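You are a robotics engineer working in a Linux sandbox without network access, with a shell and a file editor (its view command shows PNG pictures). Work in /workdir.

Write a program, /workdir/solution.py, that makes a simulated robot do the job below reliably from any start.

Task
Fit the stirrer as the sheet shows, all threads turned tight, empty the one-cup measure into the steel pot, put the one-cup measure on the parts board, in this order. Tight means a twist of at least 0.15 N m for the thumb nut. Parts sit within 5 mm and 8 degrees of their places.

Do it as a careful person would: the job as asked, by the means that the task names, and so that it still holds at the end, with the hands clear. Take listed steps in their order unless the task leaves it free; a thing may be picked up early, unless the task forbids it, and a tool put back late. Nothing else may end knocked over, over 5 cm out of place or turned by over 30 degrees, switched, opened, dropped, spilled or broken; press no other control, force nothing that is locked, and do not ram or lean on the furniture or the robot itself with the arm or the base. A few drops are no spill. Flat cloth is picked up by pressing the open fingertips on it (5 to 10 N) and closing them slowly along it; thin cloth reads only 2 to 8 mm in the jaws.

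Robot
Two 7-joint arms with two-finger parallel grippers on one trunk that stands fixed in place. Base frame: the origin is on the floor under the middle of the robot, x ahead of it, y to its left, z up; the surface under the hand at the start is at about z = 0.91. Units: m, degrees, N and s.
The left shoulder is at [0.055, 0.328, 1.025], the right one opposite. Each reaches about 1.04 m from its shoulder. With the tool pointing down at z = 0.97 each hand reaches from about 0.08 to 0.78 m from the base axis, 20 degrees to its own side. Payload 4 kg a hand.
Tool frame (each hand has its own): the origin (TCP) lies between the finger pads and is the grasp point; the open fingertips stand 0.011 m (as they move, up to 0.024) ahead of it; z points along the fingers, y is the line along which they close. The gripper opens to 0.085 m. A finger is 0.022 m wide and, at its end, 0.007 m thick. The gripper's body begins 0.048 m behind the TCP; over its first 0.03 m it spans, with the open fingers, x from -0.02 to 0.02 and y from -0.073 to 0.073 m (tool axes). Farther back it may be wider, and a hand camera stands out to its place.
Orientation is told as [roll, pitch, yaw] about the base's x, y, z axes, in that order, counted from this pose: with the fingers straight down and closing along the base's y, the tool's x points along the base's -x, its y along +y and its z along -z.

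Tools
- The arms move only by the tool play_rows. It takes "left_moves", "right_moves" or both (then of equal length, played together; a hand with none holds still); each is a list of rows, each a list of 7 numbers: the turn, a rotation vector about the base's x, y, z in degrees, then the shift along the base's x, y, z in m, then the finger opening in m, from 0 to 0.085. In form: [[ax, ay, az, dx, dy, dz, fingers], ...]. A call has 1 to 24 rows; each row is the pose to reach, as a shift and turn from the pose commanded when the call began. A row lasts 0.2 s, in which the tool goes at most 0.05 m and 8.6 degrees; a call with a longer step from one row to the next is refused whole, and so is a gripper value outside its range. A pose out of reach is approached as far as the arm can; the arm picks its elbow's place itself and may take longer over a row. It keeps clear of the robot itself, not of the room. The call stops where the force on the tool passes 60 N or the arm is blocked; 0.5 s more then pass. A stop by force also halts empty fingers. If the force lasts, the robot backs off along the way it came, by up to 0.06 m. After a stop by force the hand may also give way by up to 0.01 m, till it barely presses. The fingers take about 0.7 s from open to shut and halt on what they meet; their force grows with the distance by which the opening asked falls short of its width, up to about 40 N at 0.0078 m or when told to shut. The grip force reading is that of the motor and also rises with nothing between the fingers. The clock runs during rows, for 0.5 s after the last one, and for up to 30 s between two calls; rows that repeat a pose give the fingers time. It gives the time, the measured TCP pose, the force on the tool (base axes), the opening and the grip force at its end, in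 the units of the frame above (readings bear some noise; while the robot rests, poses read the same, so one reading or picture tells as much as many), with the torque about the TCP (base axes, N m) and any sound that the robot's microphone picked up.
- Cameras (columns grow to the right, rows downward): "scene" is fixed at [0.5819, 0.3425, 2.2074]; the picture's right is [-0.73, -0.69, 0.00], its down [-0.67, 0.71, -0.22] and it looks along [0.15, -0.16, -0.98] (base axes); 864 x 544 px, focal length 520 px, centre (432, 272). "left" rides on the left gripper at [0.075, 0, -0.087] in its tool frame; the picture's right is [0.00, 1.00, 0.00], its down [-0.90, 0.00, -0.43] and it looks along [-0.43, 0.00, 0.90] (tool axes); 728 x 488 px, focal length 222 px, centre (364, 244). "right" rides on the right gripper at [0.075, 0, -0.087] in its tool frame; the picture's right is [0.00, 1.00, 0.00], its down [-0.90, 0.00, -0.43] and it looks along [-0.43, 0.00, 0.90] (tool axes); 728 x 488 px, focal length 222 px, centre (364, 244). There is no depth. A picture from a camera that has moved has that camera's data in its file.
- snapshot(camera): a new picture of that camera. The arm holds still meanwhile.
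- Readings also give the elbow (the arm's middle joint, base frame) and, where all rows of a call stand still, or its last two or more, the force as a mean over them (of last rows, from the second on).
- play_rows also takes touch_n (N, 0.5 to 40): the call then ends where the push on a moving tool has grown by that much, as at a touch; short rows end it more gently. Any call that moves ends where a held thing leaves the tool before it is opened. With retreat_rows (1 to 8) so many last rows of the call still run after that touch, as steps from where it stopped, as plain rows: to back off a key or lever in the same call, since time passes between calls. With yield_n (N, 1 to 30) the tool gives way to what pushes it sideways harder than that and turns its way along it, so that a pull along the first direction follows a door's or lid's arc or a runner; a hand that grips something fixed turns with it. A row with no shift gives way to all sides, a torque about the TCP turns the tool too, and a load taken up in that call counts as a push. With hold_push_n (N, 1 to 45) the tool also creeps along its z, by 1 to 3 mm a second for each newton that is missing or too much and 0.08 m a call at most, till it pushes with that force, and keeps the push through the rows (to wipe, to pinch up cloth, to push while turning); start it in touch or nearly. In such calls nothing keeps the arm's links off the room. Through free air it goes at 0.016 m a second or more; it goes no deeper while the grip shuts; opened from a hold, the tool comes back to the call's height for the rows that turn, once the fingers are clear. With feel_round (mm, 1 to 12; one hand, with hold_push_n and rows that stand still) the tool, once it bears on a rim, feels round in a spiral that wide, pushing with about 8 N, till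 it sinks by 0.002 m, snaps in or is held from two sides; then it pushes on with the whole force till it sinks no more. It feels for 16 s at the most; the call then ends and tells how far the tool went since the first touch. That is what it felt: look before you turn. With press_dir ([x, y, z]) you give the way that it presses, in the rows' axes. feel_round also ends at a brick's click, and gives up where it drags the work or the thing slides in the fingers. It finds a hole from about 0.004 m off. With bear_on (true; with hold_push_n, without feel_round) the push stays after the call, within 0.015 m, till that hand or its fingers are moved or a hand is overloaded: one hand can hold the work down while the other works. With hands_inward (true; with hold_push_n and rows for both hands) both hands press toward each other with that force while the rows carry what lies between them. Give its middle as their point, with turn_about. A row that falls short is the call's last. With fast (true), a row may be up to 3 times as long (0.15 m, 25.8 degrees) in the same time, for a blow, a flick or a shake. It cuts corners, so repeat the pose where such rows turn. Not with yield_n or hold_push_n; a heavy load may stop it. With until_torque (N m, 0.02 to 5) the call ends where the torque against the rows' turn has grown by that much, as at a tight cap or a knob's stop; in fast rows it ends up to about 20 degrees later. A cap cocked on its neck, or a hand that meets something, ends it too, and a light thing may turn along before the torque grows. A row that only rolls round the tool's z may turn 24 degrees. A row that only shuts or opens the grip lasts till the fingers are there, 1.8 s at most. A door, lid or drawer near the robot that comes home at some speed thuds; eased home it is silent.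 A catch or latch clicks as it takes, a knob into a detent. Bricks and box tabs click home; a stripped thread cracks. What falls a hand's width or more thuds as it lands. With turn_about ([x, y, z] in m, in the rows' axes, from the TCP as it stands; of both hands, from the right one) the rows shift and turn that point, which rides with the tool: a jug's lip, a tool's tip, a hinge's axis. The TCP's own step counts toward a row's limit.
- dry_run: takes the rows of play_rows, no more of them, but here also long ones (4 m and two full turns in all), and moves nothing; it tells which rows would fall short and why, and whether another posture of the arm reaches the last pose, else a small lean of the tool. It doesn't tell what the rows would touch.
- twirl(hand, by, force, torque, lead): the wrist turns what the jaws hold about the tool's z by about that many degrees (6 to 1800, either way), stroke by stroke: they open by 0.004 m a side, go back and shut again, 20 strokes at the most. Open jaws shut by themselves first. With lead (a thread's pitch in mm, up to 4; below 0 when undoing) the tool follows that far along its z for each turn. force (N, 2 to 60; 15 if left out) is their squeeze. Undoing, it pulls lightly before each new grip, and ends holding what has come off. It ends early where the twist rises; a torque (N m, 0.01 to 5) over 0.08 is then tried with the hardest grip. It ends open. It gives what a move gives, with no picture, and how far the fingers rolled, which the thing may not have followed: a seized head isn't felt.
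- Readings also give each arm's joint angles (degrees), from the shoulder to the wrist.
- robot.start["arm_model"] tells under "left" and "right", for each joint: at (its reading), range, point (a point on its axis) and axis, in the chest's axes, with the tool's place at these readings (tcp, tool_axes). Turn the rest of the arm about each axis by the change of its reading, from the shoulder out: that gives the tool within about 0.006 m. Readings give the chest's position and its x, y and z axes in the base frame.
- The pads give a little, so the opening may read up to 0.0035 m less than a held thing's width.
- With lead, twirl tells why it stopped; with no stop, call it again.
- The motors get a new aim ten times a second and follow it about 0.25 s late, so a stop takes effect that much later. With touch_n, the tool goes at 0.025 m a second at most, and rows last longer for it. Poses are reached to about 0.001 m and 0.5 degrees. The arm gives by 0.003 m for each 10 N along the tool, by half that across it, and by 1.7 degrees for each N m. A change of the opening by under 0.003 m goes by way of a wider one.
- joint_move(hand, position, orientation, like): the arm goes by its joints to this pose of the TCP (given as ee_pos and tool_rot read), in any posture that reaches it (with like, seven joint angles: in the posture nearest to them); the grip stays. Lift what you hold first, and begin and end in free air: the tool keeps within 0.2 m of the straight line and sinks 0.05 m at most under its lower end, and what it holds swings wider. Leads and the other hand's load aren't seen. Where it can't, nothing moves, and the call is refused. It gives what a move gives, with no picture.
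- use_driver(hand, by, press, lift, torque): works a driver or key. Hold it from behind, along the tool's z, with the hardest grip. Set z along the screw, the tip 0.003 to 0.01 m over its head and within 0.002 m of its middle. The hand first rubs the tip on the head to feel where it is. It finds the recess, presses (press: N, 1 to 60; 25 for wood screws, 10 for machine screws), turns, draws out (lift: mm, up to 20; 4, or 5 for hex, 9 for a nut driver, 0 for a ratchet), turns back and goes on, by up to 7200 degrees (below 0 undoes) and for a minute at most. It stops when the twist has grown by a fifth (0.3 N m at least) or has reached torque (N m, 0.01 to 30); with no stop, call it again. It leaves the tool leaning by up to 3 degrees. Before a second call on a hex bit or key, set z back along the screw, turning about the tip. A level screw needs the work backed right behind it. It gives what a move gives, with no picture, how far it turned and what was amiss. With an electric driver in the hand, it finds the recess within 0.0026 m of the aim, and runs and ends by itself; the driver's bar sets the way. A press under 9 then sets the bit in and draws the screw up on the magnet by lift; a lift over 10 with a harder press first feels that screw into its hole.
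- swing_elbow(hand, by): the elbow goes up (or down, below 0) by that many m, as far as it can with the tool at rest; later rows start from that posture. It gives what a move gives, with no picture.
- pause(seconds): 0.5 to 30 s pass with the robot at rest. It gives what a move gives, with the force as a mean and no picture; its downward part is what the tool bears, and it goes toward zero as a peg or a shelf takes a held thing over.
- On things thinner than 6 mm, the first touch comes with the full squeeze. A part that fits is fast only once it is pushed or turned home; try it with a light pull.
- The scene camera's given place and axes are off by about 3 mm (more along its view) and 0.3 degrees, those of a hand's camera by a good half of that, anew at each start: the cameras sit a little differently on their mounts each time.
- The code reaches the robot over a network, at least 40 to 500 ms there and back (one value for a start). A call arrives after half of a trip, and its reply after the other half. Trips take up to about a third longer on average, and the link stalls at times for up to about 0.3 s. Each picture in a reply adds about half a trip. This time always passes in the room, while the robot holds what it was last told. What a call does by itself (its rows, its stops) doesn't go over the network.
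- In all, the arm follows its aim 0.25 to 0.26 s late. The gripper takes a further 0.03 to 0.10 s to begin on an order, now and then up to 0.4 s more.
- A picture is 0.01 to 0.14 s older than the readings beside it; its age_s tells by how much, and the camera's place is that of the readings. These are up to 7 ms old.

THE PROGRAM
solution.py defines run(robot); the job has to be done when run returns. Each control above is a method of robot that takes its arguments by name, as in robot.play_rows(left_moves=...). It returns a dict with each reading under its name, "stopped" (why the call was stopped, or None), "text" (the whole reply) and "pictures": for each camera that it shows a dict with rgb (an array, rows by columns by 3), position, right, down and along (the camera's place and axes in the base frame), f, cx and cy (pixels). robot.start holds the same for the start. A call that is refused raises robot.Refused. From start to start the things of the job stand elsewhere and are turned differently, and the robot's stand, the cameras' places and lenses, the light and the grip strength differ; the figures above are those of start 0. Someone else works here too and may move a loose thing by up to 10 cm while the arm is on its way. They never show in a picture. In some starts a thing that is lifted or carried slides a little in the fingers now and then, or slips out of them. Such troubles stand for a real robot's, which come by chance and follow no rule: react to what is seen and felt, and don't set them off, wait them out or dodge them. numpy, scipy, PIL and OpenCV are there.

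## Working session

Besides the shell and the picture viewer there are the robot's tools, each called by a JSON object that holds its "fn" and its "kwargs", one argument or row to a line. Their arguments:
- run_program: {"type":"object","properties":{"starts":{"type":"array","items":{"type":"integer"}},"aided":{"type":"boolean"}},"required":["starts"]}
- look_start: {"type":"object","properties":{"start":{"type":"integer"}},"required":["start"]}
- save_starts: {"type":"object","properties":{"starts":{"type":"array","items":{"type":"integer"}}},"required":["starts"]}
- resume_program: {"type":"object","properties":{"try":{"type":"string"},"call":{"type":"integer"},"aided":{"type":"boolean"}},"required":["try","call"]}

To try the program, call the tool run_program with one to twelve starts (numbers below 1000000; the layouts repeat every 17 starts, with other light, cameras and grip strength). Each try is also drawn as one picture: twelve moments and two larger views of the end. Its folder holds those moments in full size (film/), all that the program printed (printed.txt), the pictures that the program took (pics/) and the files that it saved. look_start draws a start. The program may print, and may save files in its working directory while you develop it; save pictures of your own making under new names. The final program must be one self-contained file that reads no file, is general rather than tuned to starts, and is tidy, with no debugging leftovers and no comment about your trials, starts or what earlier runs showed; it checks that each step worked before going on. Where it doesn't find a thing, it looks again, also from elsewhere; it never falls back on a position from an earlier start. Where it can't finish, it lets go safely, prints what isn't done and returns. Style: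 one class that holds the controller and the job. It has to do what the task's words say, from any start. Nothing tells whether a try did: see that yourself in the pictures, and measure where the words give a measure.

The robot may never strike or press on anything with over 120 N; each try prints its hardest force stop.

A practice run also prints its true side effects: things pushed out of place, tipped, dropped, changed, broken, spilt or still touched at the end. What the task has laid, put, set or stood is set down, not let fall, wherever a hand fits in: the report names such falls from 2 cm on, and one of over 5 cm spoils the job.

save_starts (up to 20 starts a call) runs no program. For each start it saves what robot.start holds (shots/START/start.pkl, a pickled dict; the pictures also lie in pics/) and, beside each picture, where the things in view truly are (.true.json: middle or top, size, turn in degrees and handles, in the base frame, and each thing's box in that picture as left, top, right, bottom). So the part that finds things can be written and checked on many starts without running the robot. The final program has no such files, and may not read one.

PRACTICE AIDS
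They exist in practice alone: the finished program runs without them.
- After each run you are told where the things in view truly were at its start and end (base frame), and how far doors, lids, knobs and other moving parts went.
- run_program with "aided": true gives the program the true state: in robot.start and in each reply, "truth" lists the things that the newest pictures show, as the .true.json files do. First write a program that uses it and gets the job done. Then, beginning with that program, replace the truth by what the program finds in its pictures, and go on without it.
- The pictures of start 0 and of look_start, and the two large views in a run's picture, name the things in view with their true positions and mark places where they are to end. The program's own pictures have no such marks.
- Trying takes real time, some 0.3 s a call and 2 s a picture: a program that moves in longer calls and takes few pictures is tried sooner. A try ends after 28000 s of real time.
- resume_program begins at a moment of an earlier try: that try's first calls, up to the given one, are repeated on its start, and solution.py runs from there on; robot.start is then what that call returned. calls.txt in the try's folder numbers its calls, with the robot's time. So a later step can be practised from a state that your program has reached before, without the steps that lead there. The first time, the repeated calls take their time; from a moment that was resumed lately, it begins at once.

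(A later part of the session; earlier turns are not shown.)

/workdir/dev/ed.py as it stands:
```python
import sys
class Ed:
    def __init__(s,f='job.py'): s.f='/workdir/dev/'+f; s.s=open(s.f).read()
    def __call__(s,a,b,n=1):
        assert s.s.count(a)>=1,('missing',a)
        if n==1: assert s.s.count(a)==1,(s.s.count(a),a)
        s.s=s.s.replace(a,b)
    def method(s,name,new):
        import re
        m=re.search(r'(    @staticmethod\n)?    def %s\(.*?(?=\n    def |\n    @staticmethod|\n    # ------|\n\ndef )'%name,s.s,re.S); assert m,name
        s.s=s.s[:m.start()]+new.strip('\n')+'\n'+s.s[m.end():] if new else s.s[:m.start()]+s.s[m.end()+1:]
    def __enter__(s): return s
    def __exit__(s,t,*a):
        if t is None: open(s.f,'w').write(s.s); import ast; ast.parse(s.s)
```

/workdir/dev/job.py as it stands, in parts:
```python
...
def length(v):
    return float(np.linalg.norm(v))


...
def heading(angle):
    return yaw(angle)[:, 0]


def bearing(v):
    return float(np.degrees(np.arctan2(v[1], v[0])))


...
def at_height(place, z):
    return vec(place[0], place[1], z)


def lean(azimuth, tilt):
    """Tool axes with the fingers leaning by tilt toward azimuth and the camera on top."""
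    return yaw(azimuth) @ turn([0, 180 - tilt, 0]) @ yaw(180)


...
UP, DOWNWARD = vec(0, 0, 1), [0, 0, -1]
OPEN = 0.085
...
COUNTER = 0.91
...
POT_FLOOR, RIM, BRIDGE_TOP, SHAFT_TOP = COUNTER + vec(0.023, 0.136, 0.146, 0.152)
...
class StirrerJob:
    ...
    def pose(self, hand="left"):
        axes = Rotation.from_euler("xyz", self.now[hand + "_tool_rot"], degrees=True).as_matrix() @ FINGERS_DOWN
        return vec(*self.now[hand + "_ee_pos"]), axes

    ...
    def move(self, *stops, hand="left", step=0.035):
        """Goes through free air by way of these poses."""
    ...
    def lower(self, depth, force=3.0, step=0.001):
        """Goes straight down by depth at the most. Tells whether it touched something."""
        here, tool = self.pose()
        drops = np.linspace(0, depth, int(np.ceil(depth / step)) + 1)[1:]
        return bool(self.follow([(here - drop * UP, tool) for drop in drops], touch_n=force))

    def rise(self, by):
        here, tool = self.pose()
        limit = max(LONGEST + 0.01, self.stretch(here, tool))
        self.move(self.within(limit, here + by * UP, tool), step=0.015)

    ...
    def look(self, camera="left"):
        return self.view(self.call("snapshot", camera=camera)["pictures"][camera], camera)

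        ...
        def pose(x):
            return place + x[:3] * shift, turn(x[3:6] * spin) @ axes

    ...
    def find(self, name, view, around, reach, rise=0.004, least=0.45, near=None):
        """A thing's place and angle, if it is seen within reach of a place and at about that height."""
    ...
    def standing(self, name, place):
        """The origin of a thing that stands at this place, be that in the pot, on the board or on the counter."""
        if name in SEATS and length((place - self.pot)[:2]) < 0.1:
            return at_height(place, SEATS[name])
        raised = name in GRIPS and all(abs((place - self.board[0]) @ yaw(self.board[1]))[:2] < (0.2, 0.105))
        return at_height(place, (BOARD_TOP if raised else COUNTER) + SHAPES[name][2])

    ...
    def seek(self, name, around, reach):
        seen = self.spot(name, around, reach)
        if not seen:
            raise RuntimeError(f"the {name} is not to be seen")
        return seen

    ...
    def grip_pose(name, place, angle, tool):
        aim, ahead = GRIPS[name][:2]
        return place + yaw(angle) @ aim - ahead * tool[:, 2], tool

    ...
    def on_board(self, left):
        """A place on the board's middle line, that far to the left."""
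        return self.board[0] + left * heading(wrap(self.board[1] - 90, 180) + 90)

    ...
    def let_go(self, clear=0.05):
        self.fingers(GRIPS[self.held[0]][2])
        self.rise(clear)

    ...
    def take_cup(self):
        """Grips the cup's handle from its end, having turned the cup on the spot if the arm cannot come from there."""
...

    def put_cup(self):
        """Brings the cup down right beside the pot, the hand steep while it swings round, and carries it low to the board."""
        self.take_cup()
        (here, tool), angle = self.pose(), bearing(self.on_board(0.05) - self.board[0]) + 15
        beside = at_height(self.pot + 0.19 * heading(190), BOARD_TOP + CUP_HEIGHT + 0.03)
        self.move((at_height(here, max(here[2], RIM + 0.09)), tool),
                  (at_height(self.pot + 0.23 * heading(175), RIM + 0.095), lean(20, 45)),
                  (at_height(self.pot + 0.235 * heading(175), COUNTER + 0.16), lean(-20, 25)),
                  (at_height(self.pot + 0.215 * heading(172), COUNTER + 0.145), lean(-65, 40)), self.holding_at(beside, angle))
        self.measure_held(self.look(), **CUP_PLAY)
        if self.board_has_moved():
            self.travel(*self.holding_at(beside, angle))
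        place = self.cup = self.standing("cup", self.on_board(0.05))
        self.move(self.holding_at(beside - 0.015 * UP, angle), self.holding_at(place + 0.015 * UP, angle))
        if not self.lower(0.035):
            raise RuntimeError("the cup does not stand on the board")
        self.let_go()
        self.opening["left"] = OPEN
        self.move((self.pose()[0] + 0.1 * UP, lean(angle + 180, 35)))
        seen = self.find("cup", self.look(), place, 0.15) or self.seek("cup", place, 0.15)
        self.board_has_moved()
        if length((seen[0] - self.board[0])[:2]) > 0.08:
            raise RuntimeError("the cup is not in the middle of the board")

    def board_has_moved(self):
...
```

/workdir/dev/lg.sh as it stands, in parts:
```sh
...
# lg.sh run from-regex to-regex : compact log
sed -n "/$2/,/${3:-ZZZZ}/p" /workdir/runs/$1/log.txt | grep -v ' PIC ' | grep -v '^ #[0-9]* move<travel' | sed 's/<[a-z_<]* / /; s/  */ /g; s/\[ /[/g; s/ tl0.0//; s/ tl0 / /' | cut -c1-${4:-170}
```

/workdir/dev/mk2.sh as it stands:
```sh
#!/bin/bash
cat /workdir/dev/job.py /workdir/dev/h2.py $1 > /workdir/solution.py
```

```bash
cd /workdir; for r in 123 109 124 117 133 127; do echo "--- $r"; sed -n '/== empty_cup/,$p' runs/040_start$r/log.txt | grep 'close_on\|move<put_cup\|move<empty_cup\|END\|reach\|!!\|joint_move\|change_post\|> cup\|> board' | tail -9 | sed 's/<[a-z_<]* / /; s/  */ /g; s/F \[[^]]*\] T [-0-9.]* //' | cut -c1-220; done
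```

```text
--- 123
 #63 move t156 [0.4576 0.2297 1.0556] az-62.6 tl39.1 w 0.018 J [-24 6 -12 113 -44 59 98]
 #64 move t158 [0.4627 0.2284 0.9976] az-71.4 tl62.8 w 0.018 J [-37 26 -13 121 -66 66 144]
 > board [ 0.4274 -0.1109 0.918 ] y93.4 tl0.0 sc0.94 sh0.98 
 #67 move t162 [0.3977 0.0014 0.9842] az-73.9 tl61.5 w 0.018 J [ -8 23 -29 136 -111 41 162]
 #71 move t172 [0.3964 0.0006 1.1245] az-71.8 tl34.8 w 0.0848 J [ 13 3 -18 100 -27 53 53]
 > cup [ 0.4191 -0.0655 0.97 ] y107.4 tl0.0 sc0.81 sh0.62 
 > board [ 0.4274 -0.1108 0.918 ] y93.4 tl0.0 sc0.83 sh0.89 
END [12.6, 2.9, -18.1, 99.5, -26.7, 53.3, 52.9]
END [12.5, 2.0, -17.8, 93.2, -25.1, 59.9, 49.5]
--- 109
 #63 move t153 [0.4574 0.2288 1.0554] az-62.9 tl39.5 w 0.0181 J [-11 6 3 113 -46 61 100]
 #64 move t156 [0.4677 0.2315 0.9952] az-75.4 tl58.1 w 0.0181 J [-24 24 2 118 -64 70 146]
 > board [ 0.409 -0.0478 0.918 ] y90.1 tl0.0 sc0.87 sh0.92 
 #67 move t159 [0.3874 0.0736 0.9846] az-79.0 tl55.7 w 0.0181 J [ -6 15 -10 136 -85 50 151]
 #71 move t169 [0.3882 0.0739 1.1204] az-75.1 tl34.8 w 0.0848 J [ 2 -1 -14 104 -34 62 71]
 > cup [0.4046 0.0055 0.97 ] y103.0 tl0.0 sc0.81 sh0.65 
 > board [ 0.409 -0.0478 0.918 ] y90.2 tl0.0 sc0.84 sh0.91 
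END [1.6, -1.1, -14.5, 104.1, -34.1, 61.9, 71.3]
END [1.6, -1.9, -14.3, 97.4, -32.4, 68.3, 66.9]
--- 124
 #61 move t148 [0.4992 0.3292 1.0585] az-52.3 tl35.6 w 0.0181 J [ 99 -48 77 106 30 56 28]
 #62 move t151 [0.5082 0.3304 0.9968] az-70.9 tl82.1 w 0.0181 J [ 98 -101 77 107 30 53 63]
 > board [0.4858 0.0352 0.918 ] y93.6 tl0.0 sc0.85 sh0.91 
 #65 move t155 [0.4551 0.1556 0.9889] az-73.9 tl76.9 w 0.0181 J [110 -86 88 130 41 18 48]
 #69 move t165 [0.4558 0.1536 1.125 ] az-71.4 tl35.2 w 0.0849 J [118 -39 73 99 21 62 28]
 > cup [0.4769 0.0867 0.97 ] y107.7 tl0.0 sc0.81 sh0.60 
 > board [0.4858 0.0352 0.918 ] y93.7 tl0.0 sc0.81 sh0.86 
END [117.8, -39.1, 72.8, 99.2, 21.1, 61.9, 28.0]
END [117.7, -37.2, 70.6, 92.8, 19.0, 68.0, 28.2]
--- 117
 #54 move t142 [0.5987 0.1768 1.0591] az-51.8 tl35.8 w 0.0178 J [-159 -21 -149 92 -49 59 81]
 #55 move t145 [0.6113 0.18 1.0024] az-73.4 tl77.7 w 0.0178 J [-175 -51 -141 99 -97 106 149]
 > board [ 0.5657 -0.1542 0.9241] y92.2 tl0.0 sc0.94 sh0.98 
 #58 move t150 [ 0.5415 -0.0445 0.9881] az-73.4 tl77.6 w 0.0178 J [-143 -47 -139 115 -118 92 151]
 #62 move t160 [ 0.5418 -0.0442 1.1238] az-73.1 tl34.7 w 0.0848 J [-124 -33 -118 72 -62 82 76]
 > cup [ 0.5634 -0.1116 0.97 ] y107.6 tl0.0 sc0.81 sh0.63 
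 > board [ 0.5657 -0.1542 0.924 ] y92.2 tl0.0 sc0.82 sh0.88 
END [-123.5, -32.8, -118.1, 71.8, -62.0, 81.6, 75.8]
END [5.6, 0.1, -16.3, 82.1, 8.9, 69.1, -18.1]
--- 133
 #52 move t139 [0.5565 0.131 1.0553] az-62.5 tl39.2 w 0.018 J [-155 -20 -147 97 -55 62 93]
 #53 move t141 [0.5678 0.1319 0.9934] az-76.1 tl57.0 w 0.018 J [-163 -38 -139 101 -81 86 132]
 > board [ 0.5086 -0.2143 0.918 ] y88.8 tl0.0 sc0.93 sh0.97 
 #56 move t146 [ 0.4939 -0.1104 0.9836] az-76.4 tl55.9 w 0.018 J [-129 -35 -140 107 -98 61 123]
 #60 move t156 [ 0.4927 -0.1103 1.1184] az-76.6 tl34.8 w 0.0845 J [-116 -31 -124 73 -58 75 71]
 > cup [ 0.5109 -0.1781 0.97 ] y104.2 tl0.0 sc0.83 sh0.68 
 > board [ 0.5088 -0.2143 0.918 ] y88.8 tl0.0 sc0.78 sh0.86 
END [-116.3, -30.8, -123.7, 73.4, -57.8, 75.2, 70.7]
END [6.0, 0.0, -15.9, 82.5, 8.9, 68.7, -18.0]
--- 127
 #64 move t157 [0.5014 0.1254 1.059 ] az-52.1 tl35.4 w 0.0182 J [-38 14 -59 106 -12 37 43]
 #65 move t160 [0.5148 0.1295 1.0036] az-73.9 tl76.7 w 0.0182 J [-58 75 -83 118 -9 16 93]
 > board [ 0.4599 -0.2307 0.918 ] y91.1 tl0.0 sc0.90 sh0.95 
 #68 move t164 [ 0.4343 -0.1215 0.9903] az-74.5 tl77.9 w 0.0182 J [-17 80 -84 127 -11 -34 90]
 #72 move t174 [ 0.4351 -0.1207 1.1258] az-74.2 tl34.9 w 0.0849 J [ 26 18 -20 82 -14 52 36]
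 > cup [ 0.4561 -0.1901 0.97 ] y107.6 tl0.0 sc0.81 sh0.70 
 > board [ 0.4601 -0.2307 0.918 ] y91.0 tl0.0 sc0.69 sh0.84 
END [26.2, 18.0, -20.0, 81.6, -14.1, 51.8, 36.3]
END [26.7, 17.4, -19.7, 75.1, -13.1, 58.5, 34.0]
```

```bash
cd /workdir/dev; cat > e7.py <<'E'
from ed import *
with Ed() as rep:
    rep.method('put_cup','''
    def put_cup(self):
        """Brings the cup down beside the pot, levels it on the counter and carries it low to the board."""
        self.take_cup()
        (here, tool), angle = self.pose(), bearing(self.on_board(0.05) - self.board[0]) + 15
        beside, level = self.pot + 0.23 * heading(175), lean(angle + 180, 55)
        self.move((at_height(here, max(here[2], RIM + 0.09)), tool), (at_height(beside, RIM + 0.095), lean(20, 45)),
                  (at_height(beside, COUNTER + 0.16), lean(-20, 25)), (at_height(beside, COUNTER + 0.115), level))
        self.lower(0.05, 4.0, 0.005) or self.lower(0.03, 4.0)
        self.rise(0.022)
        here, _ = self.pose()
        self.find_board()
        place = self.cup = self.standing("cup", self.on_board(0.05))
        self.move((at_height(self.grip_pose("cup", place, angle, level)[0], here[2]), level))
        if not self.lower(0.035):
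            raise RuntimeError("the cup does not stand on the board")
        self.let_go()
        self.opening["left"] = OPEN
        self.move((self.pose()[0] + 0.1 * UP, lean(angle + 180, 35)))
        seen = self.find("cup", self.look(), place, 0.15) or self.seek("cup", place, 0.15)
        self.find_board()
        if length((seen[0] - self.board[0])[:2]) > 0.09:
            raise RuntimeError("the cup is not in the middle of the board")
''')
    rep.method('board_has_moved','''
    def find_board(self):
        """Finds the board again, with the scene camera if that shows it."""
        self.board = self.find("board", self.look("scene"), self.board[0], 0.15) or self.seek("board", self.board[0], 0.15)
''')
E
python3 e7.py; ./mk2.sh; awk 'length>130{print FILENAME": "FNR": "length}' job.py; grep -n 'self.note\|def note' job.py | wc -l
```

```text
job.py: 65: 131
job.py: 129: 133
job.py: 134: 144
job.py: 135: 142
job.py: 695: 132
job.py: 860: 132
job.py: 931: 136
job.py: 966: 132
job.py: 994: 136
14
```

```bash
cd /workdir/dev; for n in 65 129 134 135 695 860 931 966 994; do sed -n ${n}p job.py; done; awk 'length>120' job.py | wc -l; grep -n 'self.note\|def note' job.py
```

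```text
    return np.c_[x + radius * np.cos(a), radius * np.sin(a), 0 * a + z, -np.sin(a), np.cos(a), 0 * a, 0 * a + shade, 0 * a + depth]
    "shaft": (np.r_[ring(0.0062, n=16), ring(0.0043, 0.003, DARK, n=16), ring(0.0022, 0.019, BRIGHT, n=16)], 0, SHAFT_TOP - COUNTER),
    "fallen crank": (np.r_[sides([-0.018, -0.0072, 0], [0.007, -0.0116, 0], DARK), sides([0.0125, -0.0105, 0], [0.0155, -0.007, 0], DARK, 0, 3),
                           line([0.016, -0.005, 0], [0.016, 0.005, 0], DARK, n=4), line([-0.0205, 0.005, 0.01], [-0.0205, -0.005, 0.01], n=5),
            seen = self.find(name, view, at_height(self.shaft, COUNTER + SHAPES[name][2]), 0.006 if name == "shaft" else 0.003, 0.0)
            tight = self.follow([self.pose()] * 6 + self.turned(-45, 2.5), until_torque=twist, hold_push_n=push, press_dir=DOWNWARD)
            score, tip = max((ridge[np.arange(len(depth)), np.round(175 + (a + (b - a) * depth / STEM) / 0.0002).astype(int)].mean(), b)
            fitting = [a for a in range(-90, 61, 5) if self.stretch(*self.grip_pose("cup", place, a + 180, lean(a, 55))) > SHORTEST]
        inside = self.grid(-0.018 * UP + vec(-0.006, 0, 0), 16, 0.001) @ (view["tool"] @ turned).T + view["tcp"] + view["tool"] @ offset
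28
417:            self.note("mount", -axes.T @ place * 1e3, axes, 0, share)
448:        self.note(name, place, axes, match, share)
456:    def note(self, *what):
593:        self.note("held " + name, place, axes, 0, share)
642:        self.note("handle", self.pot, yaw(angle), score, 0)
646:            self.note("handle", self.pot, axes, score, 0)
652:        self.note("pot", place, axes, 0, share)
767:            self.note("hex", self.shaft, yaw(self.hex), 0, 0)
861:            self.note("twist %s" % tight, vec(push, twist, 0), np.eye(3), 0, 0)
877:        self.note("crank", knob, axes, 0, share)
879:        self.note("shaft", self.shaft, axes, 0, share)
910:        self.note("hole", self.hole, axes, length(self.hole - guess) * 1e3, share)
933:            self.note("stem", top + STEM * down + tip * side, tool, score, tip * 1e3)
1007:        self.note("grain", np.zeros(3), np.eye(3), 100 * self.graininess(view), 0)
```

{"fn": "run_program", "kwargs": {
  "starts": [204,205,206,207,208,209,210,211,212,213,214,215],
  "aided": true
}}

```text
start 204: the program ran to its end; ended at 728 s after 319 calls; force stops 0; side effects: none; picture: runs/041_start204/film.png
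truly, at the start (base frame, m): stirring paddle middle [0.516, -0.01, 0.992], turned -48.0 degrees; stirrer bridge middle [0.576, -0.21, 0.934], turned -93.0 degrees; crank arm middle [0.458, -0.146, 0.94], turned -85.0 degrees; milk thermometer middle [0.474, -0.3, 0.98], turned -93.0 degrees; thumb nut middle [0.471, -0.228, 0.926], turned -93.0 degrees; one-cup measure middle [0.479, 0.244, 0.936], turned 26.0 degrees; steel pot middle [0.811, 0.066, 1.0], turned -64.0 degrees; parts board top [0.51, -0.135, 0.918], turned -93.0 degrees; parts board middle [0.51, -0.135, 0.939], turned -93.0 degrees; kitchen scale tare button middle [0.674, 0.38, 0.929], slid to -0.0 (shut 0.0, open 0.002); cooker oven dial middle [0.39, 0.63, 0.833], turned to 0.0 degrees (shut 0.0, open 260.0); glass measuring jug middle [0.757, -0.323, 0.968], turned -78.0 degrees; top left drawer unit drawer middle [0.622, 0.222, 0.779], slid to 0.0 (shut 0.0, open 0.475); kitchen scale middle [0.76, 0.435, 0.919], turned -90.0 degrees
truly, at the end (base frame, m): stirring paddle middle [0.772, 0.15, 1.007], turned -63.0 degrees; stirrer bridge middle [0.773, 0.15, 1.046], turned 27.0 degrees; crank arm middle [0.783, 0.13, 1.085], turned -63.0 degrees; milk thermometer middle [0.844, 0.188, 1.014], turned -55.0 degrees; thumb nut middle [0.772, 0.15, 1.079], turned -49.0 degrees; one-cup measure middle [0.5, -0.023, 0.944], turned 103.0 degrees; steel pot middle [0.812, 0.066, 1.0], turned -64.0 degrees; parts board top [0.51, -0.135, 0.918], turned -93.0 degrees; parts board middle [0.51, -0.135, 0.939], turned -93.0 degrees; milk bottle cap middle [0.849, -0.198, 1.158], turned -90.0 degrees; orange bottle cap middle [0.793, -0.727, 1.085], turned 178.0 degrees; glass milk bottle middle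 [0.849, -0.198, 1.036], turned -90.0 degrees; short whisk middle [0.87, -0.072, 0.937], turned 2.0 degrees; small milk bottle middle [0.793, -0.727, 1.0], turned 178.0 degrees; orange bottle cap middle [0.84, -0.666, 1.085], turned -128.0 degrees
truly, parts that move: kitchen scale tare button slides from 0 (shut) to 2 (open) mm: -0 at the start, -0 to -0 on the way, -0 at the end; cooker oven dial turns from 0 (shut) to 260 (open) degrees: 0 at the start, 0 to 0 on the way, 0 at the end; top left drawer unit drawer slides from 0 (shut) to 475 (open) mm: 0 at the start, 0 to 0 on the way, 0 at the end; dial turns from 0 (shut) to 355 (open) degrees: 0 at the start, 0 to 0 on the way, 0 at the end
Trouble: the nut is not where it was.
Trouble: the nut has slid in the fingers.
Done.

start 205: the program ran to its end; ended at 656 s after 285 calls; force stops 0; side effects: none; picture: runs/041_start205/film.png
truly, at the start (base frame, m): stirring paddle middle [0.522, 0.064, 0.992], turned -45.0 degrees; stirrer bridge middle [0.593, -0.133, 0.934], turned -90.0 degrees; crank arm middle [0.471, -0.075, 0.94], turned -82.0 degrees; milk thermometer middle [0.495, -0.228, 0.98], turned -90.0 degrees; thumb nut middle [0.488, -0.157, 0.926], turned -90.0 degrees; one-cup measure middle [0.497, 0.315, 0.936], turned -14.0 degrees; steel pot middle [0.811, 0.166, 1.0], turned -64.0 degrees; parts board top [0.523, -0.061, 0.918], turned -90.0 degrees; parts board middle [0.523, -0.061, 0.939], turned -90.0 degrees; kitchen scale tare button middle [0.674, 0.48, 0.929], slid to -0.0 (shut 0.0, open 0.002); top left drawer unit drawer middle [0.622, 0.322, 0.779], slid to 0.0 (shut 0.0, open 0.475); glass measuring jug middle [0.757, -0.223, 0.968], turned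 -78.0 degrees
truly, at the end (base frame, m): stirring paddle middle [0.771, 0.249, 1.007], turned -64.0 degrees; stirrer bridge middle [0.772, 0.248, 1.046], turned 27.0 degrees; crank arm middle [0.782, 0.228, 1.085], turned -63.0 degrees; milk thermometer middle [0.843, 0.285, 1.014], turned -43.0 degrees; thumb nut middle [0.771, 0.249, 1.079], turned -12.0 degrees; one-cup measure middle [0.51, 0.031, 0.944], turned 105.0 degrees; steel pot middle [0.812, 0.165, 1.0], turned -64.0 degrees; parts board top [0.523, -0.061, 0.918], turned -90.0 degrees; parts board middle [0.523, -0.061, 0.939], turned -90.0 degrees; milk bottle cap middle [0.849, -0.098, 1.158], turned -90.0 degrees; orange bottle cap middle [0.793, -0.627, 1.085], turned 178.0 degrees; glass milk bottle middle [0.849, -0.098, 1.036], turned -90.0 degrees; short whisk middle [0.87, 0.028, 0.937], turned 2.0 degrees; glass measuring jug middle [0.757, -0.223, 0.968], turned -78.0 degrees; small milk bottle middle [0.793, -0.627, 1.0], turned 178.0 degrees; orange bottle cap middle [0.84, -0.566, 1.085], turned -128.0 degrees
truly, parts that move: kitchen scale tare button slides from 0 (shut) to 2 (open) mm: -0 at the start, -0 to -0 on the way, -0 at the end; top left drawer unit drawer slides from 0 (shut) to 475 (open) mm: 0 at the start, 0 to 0 on the way, 0 at the end; dial turns from 0 (shut) to 355 (open) degrees: 0 at the start, 0 to 0 on the way, 0 at the end; cooker oven dial turns from 0 (shut) to 260 (open) degrees: 0 at the start, 0 to 0 on the way, 0 at the end
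Done.

start 206: the program ran to its end; ended at 679 s after 282 calls; force stops 0; side effects: none; picture: runs/041_start206/film.png
truly, at the start (base frame, m): stirring paddle middle [0.563, -0.041, 0.992], turned -46.0 degrees; stirrer bridge middle [0.628, -0.239, 0.934], turned -91.0 degrees; crank arm middle [0.508, -0.178, 0.94], turned -83.0 degrees; milk thermometer middle [0.528, -0.332, 0.98], turned -91.0 degrees; thumb nut middle [0.523, -0.26, 0.926], turned -91.0 degrees; one-cup measure middle [0.565, 0.212, 0.936], turned 77.0 degrees; steel pot middle [0.861, 0.066, 1.0], turned -64.0 degrees; parts board top [0.56, -0.166, 0.918], turned -91.0 degrees; parts board middle [0.56, -0.166, 0.939], turned -91.0 degrees; kitchen scale tare button middle [0.724, 0.38, 0.929], slid to -0.0 (shut 0.0, open 0.002); cooker oven dial middle [0.44, 0.63, 0.833], turned to 0.0 degrees (shut 0.0, open 260.0)
truly, at the end (base frame, m): stirring paddle middle [0.82, 0.151, 1.007], turned -60.0 degrees; stirrer bridge middle [0.821, 0.151, 1.046], turned 26.0 degrees; crank arm middle [0.83, 0.13, 1.085], turned -63.0 degrees; milk thermometer middle [0.893, 0.185, 1.014], turned -50.0 degrees; thumb nut middle [0.82, 0.151, 1.079], turned -13.0 degrees; one-cup measure middle [0.545, -0.049, 0.944], turned 103.0 degrees; steel pot middle [0.861, 0.065, 1.0], turned -64.0 degrees; parts board top [0.56, -0.166, 0.918], turned -91.0 degrees; parts board middle [0.56, -0.166, 0.939], turned -91.0 degrees; milk bottle cap middle [0.899, -0.198, 1.158], turned -90.0 degrees; glass milk bottle middle [0.899, -0.198, 1.036], turned -90.0 degrees; short whisk middle [0.92, -0.072, 0.937], turned 2.0 degrees; glass measuring jug middle [0.807, -0.323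, 0.968], turned -78.0 degrees; orange bottle cap middle [0.843, -0.727, 1.085], turned 178.0 degrees
truly, parts that move: kitchen scale tare button slides from 0 (shut) to 2 (open) mm: -0 at the start, -0 to -0 on the way, -0 at the end; cooker oven dial turns from 0 (shut) to 260 (open) degrees: 0 at the start, 0 to 0 on the way, 0 at the end; dial turns from 0 (shut) to 355 (open) degrees: 0 at the start, 0 to 0 on the way, 0 at the end; top left drawer unit drawer slides from 0 (shut) to 475 (open) mm: 0 at the start, 0 to 0 on the way, 0 at the end; second left drawer unit drawer slides from 0 (shut) to 475 (open) mm: 0 at the start, 0 to 0 on the way, 0 at the end
Done.

start 207: the program ran to its end; ended at 705 s after 271 calls; force stops 0; side effects: none; picture: runs/041_start207/film.png
truly, at the start (base frame, m): stirring paddle middle [0.512, -0.023, 0.992], turned -43.0 degrees; stirrer bridge middle [0.588, -0.218, 0.934], turned -88.0 degrees; crank arm middle [0.465, -0.163, 0.94], turned -80.0 degrees; milk thermometer middle [0.492, -0.315, 0.98], turned -88.0 degrees; thumb nut middle [0.484, -0.244, 0.926], turned -88.0 degrees; one-cup measure middle [0.497, 0.212, 0.936], turned 174.0 degrees; steel pot middle [0.811, 0.066, 1.0], turned -64.0 degrees; parts board top [0.516, -0.148, 0.918], turned -88.0 degrees; parts board middle [0.516, -0.148, 0.939], turned -88.0 degrees; kitchen scale tare button middle [0.674, 0.38, 0.929], slid to -0.0 (shut 0.0, open 0.002); cooker oven dial middle [0.39, 0.63, 0.833], turned to 0.0 degrees (shut 0.0, open 260.0); glass measuring jug middle [0.757, -0.323, 0.968], turned -78.0 degrees; top left drawer unit drawer middle [0.622, 0.222, 0.779], slid to 0.0 (shut 0.0, open 0.475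)
truly, at the end (base frame, m): stirring paddle middle [0.77, 0.151, 1.007], turned -63.0 degrees; stirrer bridge middle [0.769, 0.151, 1.046], turned 27.0 degrees; crank arm middle [0.781, 0.131, 1.085], turned -63.0 degrees; milk thermometer middle [0.84, 0.187, 1.014], turned -49.0 degrees; thumb nut middle [0.77, 0.151, 1.079], turned -20.0 degrees; one-cup measure middle [0.502, -0.059, 0.944], turned 106.0 degrees; steel pot middle [0.811, 0.065, 1.0], turned -64.0 degrees; parts board top [0.516, -0.148, 0.918], turned -88.0 degrees; parts board middle [0.516, -0.148, 0.939], turned -88.0 degrees; milk bottle cap middle [0.849, -0.198, 1.158], turned -90.0 degrees; orange bottle cap middle [0.793, -0.727, 1.085], turned 178.0 degrees; glass milk bottle middle [0.849, -0.198, 1.036], turned -90.0 degrees; short whisk middle [0.87, -0.072, 0.937], turned 2.0 degrees; small milk bottle middle [0.793, -0.727, 1.0], turned 178.0 degrees; orange bottle cap middle [0.84, -0.666, 1.085], turned -128.0 degrees; glass measuring jug middle [0.757, -0.323, 0.968], turned -78.0 degrees
truly, parts that move: kitchen scale tare button slides from 0 (shut) to 2 (open) mm: -0 at the start, -0 to -0 on the way, -0 at the end; cooker oven dial turns from 0 (shut) to 260 (open) degrees: 0 at the start, 0 to 0 on the way, 0 at the end; top left drawer unit drawer slides from 0 (shut) to 475 (open) mm: 0 at the start, 0 to 0 on the way, 0 at the end; dial turns from 0 (shut) to 355 (open) degrees: 0 at the start, 0 to 0 on the way, 0 at the end
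Done.

start 208: the program ran to its end; ended at 654 s after 289 calls; force stops 0; side effects: none; picture: runs/041_start208/film.png
truly, at the start (base frame, m): stirring paddle middle [0.412, 0.014, 0.992], turned -42.0 degrees; stirrer bridge middle [0.494, -0.179, 0.934], turned -87.0 degrees; crank arm middle [0.369, -0.128, 0.94], turned -79.0 degrees; milk thermometer middle [0.401, -0.279, 0.98], turned -87.0 degrees; thumb nut middle [0.391, -0.208, 0.926], turned -87.0 degrees; one-cup measure middle [0.396, 0.307, 0.936], turned 159.0 degrees; steel pot middle [0.711, 0.116, 1.0], turned -64.0 degrees; parts board top [0.42, -0.111, 0.918], turned -87.0 degrees; kitchen scale tare button middle [0.574, 0.43, 0.929], slid to -0.0 (shut 0.0, open 0.002); parts board middle [0.42, -0.111, 0.939], turned -87.0 degrees; glass measuring jug middle [0.657, -0.273, 0.968], turned -78.0 degrees; short wooden spoon middle [0.66, 0.362, 0.918], turned 0.0 degrees; kitchen scale middle [0.66, 0.485, 0.919], turned -90.0 degrees; black pot trivet middle [0.67, 0.2, 0.919], turned -90.0 degrees; top left drawer unit drawer middle [0.522, 0.272, 0.779], slid to 0.0 (shut 0.0, open 0.475); milk bottle cap middle [0.749, -0.148, 1.158], turned -90.0 degrees
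truly, at the end (base frame, m): stirring paddle middle [0.671, 0.2, 1.007], turned -61.0 degrees; stirrer bridge middle [0.671, 0.2, 1.046], turned 26.0 degrees; crank arm middle [0.683, 0.179, 1.085], turned -62.0 degrees; milk thermometer middle [0.743, 0.234, 1.014], turned -44.0 degrees; thumb nut middle [0.671, 0.2, 1.079], turned -7.0 degrees; one-cup measure middle [0.403, -0.015, 0.944], turned 108.0 degrees; steel pot middle [0.711, 0.115, 1.0], turned -64.0 degrees; parts board top [0.42, -0.111, 0.918], turned -87.0 degrees; parts board middle [0.42, -0.111, 0.939], turned -87.0 degrees; orange bottle cap middle [0.693, -0.677, 1.085], turned 178.0 degrees; orange bottle cap middle [0.74, -0.616, 1.085], turned -128.0 degrees; small milk bottle middle [0.693, -0.677, 1.0], turned 178.0 degrees; small milk bottle middle [0.74, -0.616, 1.0], turned -128.0 degrees; lid middle [0.653, -0.935, 1.141], turned -152.0 degrees; milk bottle cap middle [0.749, -0.148, 1.158], turned -90.0 degrees; glass milk bottle middle [0.749, -0.148, 1.036], turned -90.0 degrees
truly, parts that move: kitchen scale tare button slides from 0 (shut) to 2 (open) mm: -0 at the start, -0 to -0 on the way, -0 at the end; top left drawer unit drawer slides from 0 (shut) to 475 (open) mm: 0 at the start, 0 to 0 on the way, 0 at the end; dial turns from 0 (shut) to 355 (open) degrees: 0 at the start, 0 to 0 on the way, 0 at the end; cooker oven dial turns from 0 (shut) to 260 (open) degrees: 0 at the start, 0 to 0 on the way, 0 at the end
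Done.

start 209: the program ran to its end; ended at 910 s after 366 calls; force stops 0; side effects: none; picture: runs/041_start209/film.png
truly, at the start (base frame, m): stirring paddle middle [0.469, 0.163, 0.992], turned -41.0 degrees; stirrer bridge middle [0.551, -0.029, 0.934], turned -86.0 degrees; crank arm middle [0.426, 0.022, 0.94], turned -78.0 degrees; milk thermometer middle [0.459, -0.13, 0.98], turned -86.0 degrees; thumb nut middle [0.448, -0.059, 0.926], turned -86.0 degrees; one-cup measure middle [0.456, 0.379, 0.936], turned -165.0 degrees; steel pot middle [0.761, 0.216, 1.0], turned -64.0 degrees; parts board top [0.477, 0.038, 0.918], turned -86.0 degrees; kitchen scale tare button middle [0.624, 0.53, 0.929], slid to -0.0 (shut 0.0, open 0.002); parts board middle [0.477, 0.038, 0.939], turned -86.0 degrees; glass measuring jug middle [0.707, -0.173, 0.968], turned -78.0 degrees; black pot trivet middle [0.72, 0.3, 0.919], turned -90.0 degrees; top left drawer unit drawer middle [0.572, 0.372, 0.779], slid to 0.0 (shut 0.0, open 0.475); short wooden spoon middle [0.71, 0.462, 0.918], turned 0.0 degrees; orange bottle cap middle [0.743, -0.577, 1.085], turned 178.0 degrees
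truly, at the end (base frame, m): stirrer bridge middle [0.719, 0.3, 1.046], turned 26.0 degrees; crank arm middle [0.728, 0.279, 1.085], turned -65.0 degrees; milk thermometer middle [0.791, 0.335, 1.014], turned -33.0 degrees; thumb nut middle [0.718, 0.3, 1.079], turned -15.0 degrees; one-cup measure middle [0.455, 0.137, 0.944], turned 109.0 degrees; steel pot middle [0.762, 0.215, 1.0], turned -64.0 degrees; parts board top [0.477, 0.038, 0.918], turned -86.0 degrees; parts board middle [0.477, 0.038, 0.939], turned -86.0 degrees; orange bottle cap middle [0.743, -0.577, 1.085], turned 178.0 degrees; lid middle [0.703, -0.835, 1.141], turned -152.0 degrees; cream carton middle [0.703, -0.835, 1.026], turned -152.0 degrees; small milk bottle middle [0.743, -0.577, 1.0], turned 178.0 degrees; orange bottle cap middle [0.79, -0.516, 1.085], turned -128.0 degrees; milk bottle cap middle [0.799, -0.048, 1.158], turned -90.0 degrees; short whisk middle [0.82, 0.078, 0.937], turned 2.0 degrees; glass milk bottle middle [0.799, -0.048, 1.036], turned -90.0 degrees
truly, parts that move: kitchen scale tare button slides from 0 (shut) to 2 (open) mm: -0 at the start, -0 to -0 on the way, -0 at the end; top left drawer unit drawer slides from 0 (shut) to 475 (open) mm: 0 at the start, 0 to 0 on the way, 0 at the end; dial turns from 0 (shut) to 355 (open) degrees: 0 at the start, 0 to 0 on the way, 0 at the end
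Trouble: the thermometer does not go into its place.
Trouble: the thermometer is not to be seen in its place.
Done.

start 210: the program ran to its end; ended at 694 s after 284 calls; force stops 0; side effects: none; picture: runs/041_start210/film.png
truly, at the start (base frame, m): stirring paddle middle [0.47, 0.031, 0.992], turned -42.0 degrees; stirrer bridge middle [0.549, -0.163, 0.934], turned -87.0 degrees; crank arm middle [0.424, -0.109, 0.94], turned -79.0 degrees; milk thermometer middle [0.454, -0.262, 0.98], turned -87.0 degrees; thumb nut middle [0.445, -0.19, 0.926], turned -87.0 degrees; one-cup measure middle [0.459, 0.221, 0.936], turned -5.0 degrees; steel pot middle [0.761, 0.166, 1.0], turned -64.0 degrees; parts board top [0.475, -0.094, 0.918], turned -87.0 degrees; parts board middle [0.475, -0.094, 0.939], turned -87.0 degrees; kitchen scale tare button middle [0.624, 0.48, 0.929], slid to -0.0 (shut 0.0, open 0.002); glass measuring jug middle [0.707, -0.223, 0.968], turned -78.0 degrees; top left drawer unit drawer middle [0.572, 0.322, 0.779], slid to 0.0 (shut 0.0, open 0.475); black pot trivet middle [0.72, 0.25, 0.919], turned -90.0 degrees; short wooden spoon middle [0.71, 0.412, 0.918], turned 0.0 degrees; kitchen scale middle [0.71, 0.535, 0.919], turned -90.0 degrees
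truly, at the end (base frame, m): stirring paddle middle [0.721, 0.25, 1.007], turned -62.0 degrees; stirrer bridge middle [0.722, 0.25, 1.046], turned 27.0 degrees; crank arm middle [0.732, 0.23, 1.085], turned -63.0 degrees; milk thermometer middle [0.794, 0.286, 1.014], turned -41.0 degrees; thumb nut middle [0.721, 0.25, 1.079], turned -4.0 degrees; one-cup measure middle [0.465, 0.0, 0.944], turned 107.0 degrees; steel pot middle [0.762, 0.165, 1.0], turned -64.0 degrees; parts board top [0.475, -0.094, 0.918], turned -87.0 degrees; parts board middle [0.475, -0.094, 0.939], turned -87.0 degrees; orange bottle cap middle [0.743, -0.627, 1.085], turned 178.0 degrees; milk bottle cap middle [0.799, -0.098, 1.158], turned -90.0 degrees; lid middle [0.703, -0.885, 1.141], turned -152.0 degrees; small milk bottle middle [0.743, -0.627, 1.0], turned 178.0 degrees; glass milk bottle middle [0.799, -0.098, 1.036], turned -90.0 degrees; orange bottle cap middle [0.79, -0.566, 1.085], turned -128.0 degrees; glass measuring jug middle [0.707, -0.223, 0.968], turned -78.0 degrees
truly, parts that move: kitchen scale tare button slides from 0 (shut) to 2 (open) mm: -0 at the start, -0 to -0 on the way, -0 at the end; top left drawer unit drawer slides from 0 (shut) to 475 (open) mm: 0 at the start, 0 to 0 on the way, 0 at the end; dial turns from 0 (shut) to 355 (open) degrees: 0 at the start, 0 to 0 on the way, 0 at the end
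Done.

start 211: the program ran to its end; ended at 632 s after 269 calls; force stops 0; side effects: none; picture: runs/041_start211/film.png
truly, at the start (base frame, m): stirring paddle middle [0.403, 0.083, 0.992], turned -45.0 degrees; stirrer bridge middle [0.473, -0.114, 0.934], turned -90.0 degrees; crank arm middle [0.351, -0.055, 0.94], turned -82.0 degrees; milk thermometer middle [0.374, -0.209, 0.98], turned -90.0 degrees; thumb nut middle [0.368, -0.137, 0.926], turned -90.0 degrees; one-cup measure middle [0.404, 0.341, 0.936], turned 68.0 degrees; steel pot middle [0.711, 0.116, 1.0], turned -64.0 degrees; parts board top [0.403, -0.042, 0.918], turned -90.0 degrees; kitchen scale tare button middle [0.574, 0.43, 0.929], slid to -0.0 (shut 0.0, open 0.002); glass measuring jug middle [0.657, -0.273, 0.968], turned -78.0 degrees; parts board middle [0.403, -0.042, 0.939], turned -90.0 degrees; short wooden spoon middle [0.66, 0.362, 0.918], turned 0.0 degrees; kitchen scale middle [0.66, 0.485, 0.919], turned -90.0 degrees; black pot trivet middle [0.67, 0.2, 0.919], turned -90.0 degrees; top left drawer unit drawer middle [0.522, 0.272, 0.779], slid to 0.0 (shut 0.0, open 0.475); milk bottle cap middle [0.749, -0.148, 1.158], turned -90.0 degrees
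truly, at the end (base frame, m): stirrer bridge middle [0.669, 0.198, 1.046], turned 23.0 degrees; crank arm middle [0.68, 0.179, 1.085], turned -65.0 degrees; milk thermometer middle [0.744, 0.229, 1.014], turned -48.0 degrees; thumb nut middle [0.67, 0.199, 1.079], turned -14.0 degrees; one-cup measure middle [0.398, 0.051, 0.944], turned 105.0 degrees; steel pot middle [0.712, 0.115, 1.0], turned -64.0 degrees; parts board top [0.403, -0.042, 0.918], turned -90.0 degrees; parts board middle [0.403, -0.042, 0.939], turned -90.0 degrees; orange bottle cap middle [0.693, -0.677, 1.085], turned 178.0 degrees; orange bottle cap middle [0.74, -0.616, 1.085], turned -128.0 degrees; small milk bottle middle [0.693, -0.677, 1.0], turned 178.0 degrees; small milk bottle middle [0.74, -0.616, 1.0], turned -128.0 degrees; lid middle [0.653, -0.935, 1.141], turned -152.0 degrees; cream carton middle [0.653, -0.935, 1.026], turned -152.0 degrees; short whisk middle [0.77, -0.022, 0.937], turned 2.0 degrees; milk bottle cap middle [0.749, -0.148, 1.158], turned -90.0 degrees
truly, parts that move: kitchen scale tare button slides from 0 (shut) to 2 (open) mm: -0 at the start, -0 to -0 on the way, -0 at the end; top left drawer unit drawer slides from 0 (shut) to 475 (open) mm: 0 at the start, 0 to 0 on the way, 0 at the end; dial turns from 0 (shut) to 355 (open) degrees: 0 at the start, 0 to 0 on the way, 0 at the end; cooker oven dial turns from 0 (shut) to 260 (open) degrees: 0 at the start, 0 to 0 on the way, 0 at the end
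Done.

start 212: the program ran to its end; ended at 646 s after 273 calls; force stops 0; side effects: none; picture: runs/041_start212/film.png
truly, at the start (base frame, m): stirring paddle middle [0.452, -0.109, 0.992], turned -44.0 degrees; stirrer bridge middle [0.525, -0.305, 0.934], turned -89.0 degrees; crank arm middle [0.403, -0.248, 0.94], turned -81.0 degrees; milk thermometer middle [0.428, -0.401, 0.98], turned -89.0 degrees; thumb nut middle [0.421, -0.329, 0.926], turned -89.0 degrees; one-cup measure middle [0.469, 0.145, 0.936], turned 15.0 degrees; steel pot middle [0.761, 0.016, 1.0], turned -64.0 degrees; parts board top [0.454, -0.234, 0.918], turned -89.0 degrees; parts board middle [0.454, -0.234, 0.939], turned -89.0 degrees; kitchen scale tare button middle [0.624, 0.33, 0.929], slid to -0.0 (shut 0.0, open 0.002); glass measuring jug middle [0.707, -0.373, 0.968], turned -78.0 degrees; cooker oven dial middle [0.34, 0.58, 0.833], turned to 0.0 degrees (shut 0.0, open 260.0); kitchen scale middle [0.71, 0.385, 0.919], turned -90.0 degrees; short wooden spoon middle [0.71, 0.262, 0.918], turned 0.0 degrees; top left drawer unit drawer middle [0.572, 0.172, 0.779], slid to 0.0 (shut 0.0, open 0.475); milk bottle cap middle [0.799, -0.248, 1.158], turned -90.0 degrees
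truly, at the end (base frame, m): stirring paddle middle [0.722, 0.098, 1.007], turned -62.0 degrees; stirrer bridge middle [0.721, 0.099, 1.046], turned 27.0 degrees; crank arm middle [0.732, 0.077, 1.085], turned -65.0 degrees; milk thermometer middle [0.792, 0.135, 1.014], turned -53.0 degrees; thumb nut middle [0.722, 0.098, 1.079], turned -22.0 degrees; one-cup measure middle [0.437, -0.136, 0.944], turned 106.0 degrees; steel pot middle [0.762, 0.015, 1.0], turned -64.0 degrees; parts board top [0.454, -0.234, 0.918], turned -89.0 degrees; parts board middle [0.454, -0.234, 0.939], turned -89.0 degrees; orange bottle cap middle [0.743, -0.777, 1.085], turned 178.0 degrees; orange bottle cap middle [0.79, -0.716, 1.085], turned -128.0 degrees; milk bottle cap middle [0.799, -0.248, 1.158], turned -90.0 degrees; small milk bottle middle [0.743, -0.777, 1.0], turned 178.0 degrees; glass milk bottle middle [0.799, -0.248, 1.036], turned -90.0 degrees; short whisk middle [0.82, -0.122, 0.937], turned 2.0 degrees; glass measuring jug middle [0.707, -0.373, 0.968], turned -78.0 degrees
truly, parts that move: kitchen scale tare button slides from 0 (shut) to 2 (open) mm: -0 at the start, -0 to -0 on the way, -0 at the end; cooker oven dial turns from 0 (shut) to 260 (open) degrees: 0 at the start, 0 to 0 on the way, 0 at the end; top left drawer unit drawer slides from 0 (shut) to 475 (open) mm: 0 at the start, 0 to 0 on the way, 0 at the end; dial turns from 0 (shut) to 355 (open) degrees: 0 at the start, 0 to 0 on the way, 0 at the end
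Done.

start 213: the program ran to its end; ended at 151 s after 63 calls; force stops 0; side effects: none; picture: runs/041_start213/film.png
truly, at the start (base frame, m): stirring paddle middle [0.465, 0.077, 0.992], turned -42.0 degrees; stirrer bridge middle [0.545, -0.116, 0.934], turned -87.0 degrees; crank arm middle [0.421, -0.064, 0.94], turned -79.0 degrees; milk thermometer middle [0.451, -0.216, 0.98], turned -87.0 degrees; thumb nut middle [0.441, -0.145, 0.926], turned -87.0 degrees; one-cup measure middle [0.481, 0.32, 0.936], turned -128.0 degrees; steel pot middle [0.761, 0.166, 1.0], turned -64.0 degrees; parts board top [0.472, -0.048, 0.918], turned -87.0 degrees; kitchen scale tare button middle [0.624, 0.48, 0.929], slid to -0.0 (shut 0.0, open 0.002); parts board middle [0.472, -0.048, 0.939], turned -87.0 degrees; glass measuring jug middle [0.707, -0.223, 0.968], turned -78.0 degrees; top left drawer unit drawer middle [0.572, 0.322, 0.779], slid to 0.0 (shut 0.0, open 0.475); black pot trivet middle [0.72, 0.25, 0.919], turned -90.0 degrees; short wooden spoon middle [0.71, 0.412, 0.918], turned 0.0 degrees; kitchen scale middle [0.71, 0.535, 0.919], turned -90.0 degrees
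truly, at the end (base frame, m): stirring paddle middle [0.721, 0.251, 1.007], turned -62.0 degrees; stirrer bridge middle [0.545, -0.116, 0.934], turned -87.0 degrees; crank arm middle [0.421, -0.064, 0.94], turned -79.0 degrees; milk thermometer middle [0.451, -0.216, 0.98], turned -87.0 degrees; thumb nut middle [0.441, -0.145, 0.926], turned -87.0 degrees; one-cup measure middle [0.481, 0.32, 0.936], turned -128.0 degrees; steel pot middle [0.761, 0.166, 1.0], turned -64.0 degrees; parts board top [0.472, -0.048, 0.918], turned -87.0 degrees; orange bottle cap middle [0.743, -0.627, 1.085], turned 178.0 degrees; lid middle [0.703, -0.885, 1.141], turned -152.0 degrees; small milk bottle middle [0.743, -0.627, 1.0], turned 178.0 degrees; orange bottle cap middle [0.79, -0.566, 1.085], turned -128.0 degrees; parts board middle [0.472, -0.048, 0.939], turned -87.0 degrees; cream carton middle [0.703, -0.885, 1.026], turned -152.0 degrees; small milk bottle middle [0.79, -0.566, 1.0], turned -128.0 degrees; milk bottle cap middle [0.799, -0.098, 1.158], turned -90.0 degrees
truly, parts that move: kitchen scale tare button slides from 0 (shut) to 2 (open) mm: -0 at the start, -0 to -0 on the way, -0 at the end; top left drawer unit drawer slides from 0 (shut) to 475 (open) mm: 0 at the start, 0 to 0 on the way, 0 at the end; dial turns from 0 (shut) to 355 (open) degrees: 0 at the start, 0 to 0 on the way, 0 at the end
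Trouble: the bridge is not where it was.
Trouble: the bridge is not where it was.
Trouble: the bridge is not where it was.
Trouble: the left hand did not get where it should (out of reach).
Not done: lay the bridge over the shaft; put the crank on; start the thumb nut; run the nut down; set the crank square on the shaft; tighten the nut; centre the stirrer; put the thermometer in; empty the measure into the pot; put the measure on the parts board.

start 214: the program ran to its end; ended at 678 s after 279 calls; force stops 0; side effects: none; picture: runs/041_start214/film.png
truly, at the start (base frame, m): stirring paddle middle [0.459, 0.025, 0.992], turned -44.0 degrees; stirrer bridge middle [0.531, -0.172, 0.934], turned -89.0 degrees; crank arm middle [0.408, -0.114, 0.94], turned -81.0 degrees; milk thermometer middle [0.433, -0.267, 0.98], turned -89.0 degrees; thumb nut middle [0.426, -0.196, 0.926], turned -89.0 degrees; one-cup measure middle [0.437, 0.307, 0.936], turned 25.0 degrees; steel pot middle [0.761, 0.116, 1.0], turned -64.0 degrees; parts board top [0.46, -0.1, 0.918], turned -89.0 degrees; parts board middle [0.46, -0.1, 0.939], turned -89.0 degrees; kitchen scale tare button middle [0.624, 0.43, 0.929], slid to -0.0 (shut 0.0, open 0.002); glass measuring jug middle [0.707, -0.273, 0.968], turned -78.0 degrees; top left drawer unit drawer middle [0.572, 0.272, 0.779], slid to 0.0 (shut 0.0, open 0.475); short wooden spoon middle [0.71, 0.362, 0.918], turned 0.0 degrees; kitchen scale middle [0.71, 0.485, 0.919], turned -90.0 degrees; black pot trivet middle [0.72, 0.2, 0.919], turned -90.0 degrees
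truly, at the end (base frame, m): stirring paddle middle [0.722, 0.2, 1.007], turned -63.0 degrees; stirrer bridge middle [0.723, 0.2, 1.046], turned 26.0 degrees; crank arm middle [0.733, 0.179, 1.085], turned -63.0 degrees; milk thermometer middle [0.794, 0.236, 1.014], turned -46.0 degrees; thumb nut middle [0.722, 0.2, 1.079], turned -16.0 degrees; one-cup measure middle [0.448, -0.013, 0.944], turned 106.0 degrees; steel pot middle [0.762, 0.115, 1.0], turned -64.0 degrees; parts board top [0.46, -0.1, 0.918], turned -89.0 degrees; parts board middle [0.46, -0.1, 0.939], turned -89.0 degrees; orange bottle cap middle [0.743, -0.677, 1.085], turned 178.0 degrees; small milk bottle middle [0.743, -0.677, 1.0], turned 178.0 degrees; orange bottle cap middle [0.79, -0.616, 1.085], turned -128.0 degrees; milk bottle cap middle [0.799, -0.148, 1.158], turned -90.0 degrees; glass milk bottle middle [0.799, -0.148, 1.036], turned -90.0 degrees; lid middle [0.703, -0.935, 1.141], turned -152.0 degrees; short whisk middle [0.82, -0.022, 0.937], turned 2.0 degrees
truly, parts that move: kitchen scale tare button slides from 0 (shut) to 2 (open) mm: -0 at the start, -0 to -0 on the way, -0 at the end; top left drawer unit drawer slides from 0 (shut) to 475 (open) mm: 0 at the start, 0 to 0 on the way, 0 at the end; dial turns from 0 (shut) to 355 (open) degrees: 0 at the start, 0 to 0 on the way, 0 at the end; cooker oven dial turns from 0 (shut) to 260 (open) degrees: 0 at the start, 0 to 0 on the way, 0 at the end
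Done.

start 215: the program ran to its end; ended at 646 s after 272 calls; force stops 0; side effects: none; picture: runs/041_start215/film.png
truly, at the start (base frame, m): stirring paddle middle [0.524, 0.161, 0.992], turned -43.0 degrees; stirrer bridge middle [0.6, -0.034, 0.934], turned -88.0 degrees; crank arm middle [0.476, 0.022, 0.94], turned -80.0 degrees; milk thermometer middle [0.504, -0.131, 0.98], turned -88.0 degrees; thumb nut middle [0.495, -0.06, 0.926], turned -88.0 degrees; one-cup measure middle [0.524, 0.437, 0.936], turned 112.0 degrees; steel pot middle [0.811, 0.216, 1.0], turned -64.0 degrees; parts board top [0.528, 0.036, 0.918], turned -88.0 degrees; parts board middle [0.528, 0.036, 0.939], turned -88.0 degrees; top left drawer unit drawer middle [0.622, 0.372, 0.779], slid to 0.0 (shut 0.0, open 0.475); glass measuring jug middle [0.757, -0.173, 0.968], turned -78.0 degrees; black pot trivet middle [0.77, 0.3, 0.919], turned -90.0 degrees
truly, at the end (base frame, m): stirrer bridge middle [0.772, 0.297, 1.046], turned 27.0 degrees; crank arm middle [0.781, 0.277, 1.085], turned -63.0 degrees; milk thermometer middle [0.843, 0.333, 1.014], turned -38.0 degrees; thumb nut middle [0.771, 0.298, 1.079], turned -4.0 degrees; one-cup measure middle [0.512, 0.132, 0.944], turned 107.0 degrees; steel pot middle [0.812, 0.215, 1.0], turned -64.0 degrees; parts board top [0.528, 0.036, 0.918], turned -88.0 degrees; parts board middle [0.528, 0.036, 0.939], turned -88.0 degrees; lid middle [0.753, -0.835, 1.141], turned -152.0 degrees; orange bottle cap middle [0.793, -0.577, 1.085], turned 178.0 degrees; milk bottle cap middle [0.849, -0.048, 1.158], turned -90.0 degrees; short whisk middle [0.87, 0.078, 0.937], turned 2.0 degrees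; glass milk bottle middle [0.849, -0.048, 1.036], turned -90.0 degrees; cream carton middle [0.753, -0.835, 1.026], turned -152.0 degrees; small milk bottle middle [0.793, -0.577, 1.0], turned 178.0 degrees; orange bottle cap middle [0.84, -0.516, 1.085], turned -128.0 degrees
truly, parts that move: top left drawer unit drawer slides from 0 (shut) to 475 (open) mm: 0 at the start, 0 to 0 on the way, 0 at the end; dial turns from 0 (shut) to 355 (open) degrees: 0 at the start, 0 to 0 on the way, 0 at the end; kitchen scale tare button slides from 0 (shut) to 2 (open) mm: -0 at the start, -0 to -0 on the way, -0 at the end; cooker oven dial turns from 0 (shut) to 260 (open) degrees: 0 at the start, 0 to 0 on the way, 0 at the end
Done.
```

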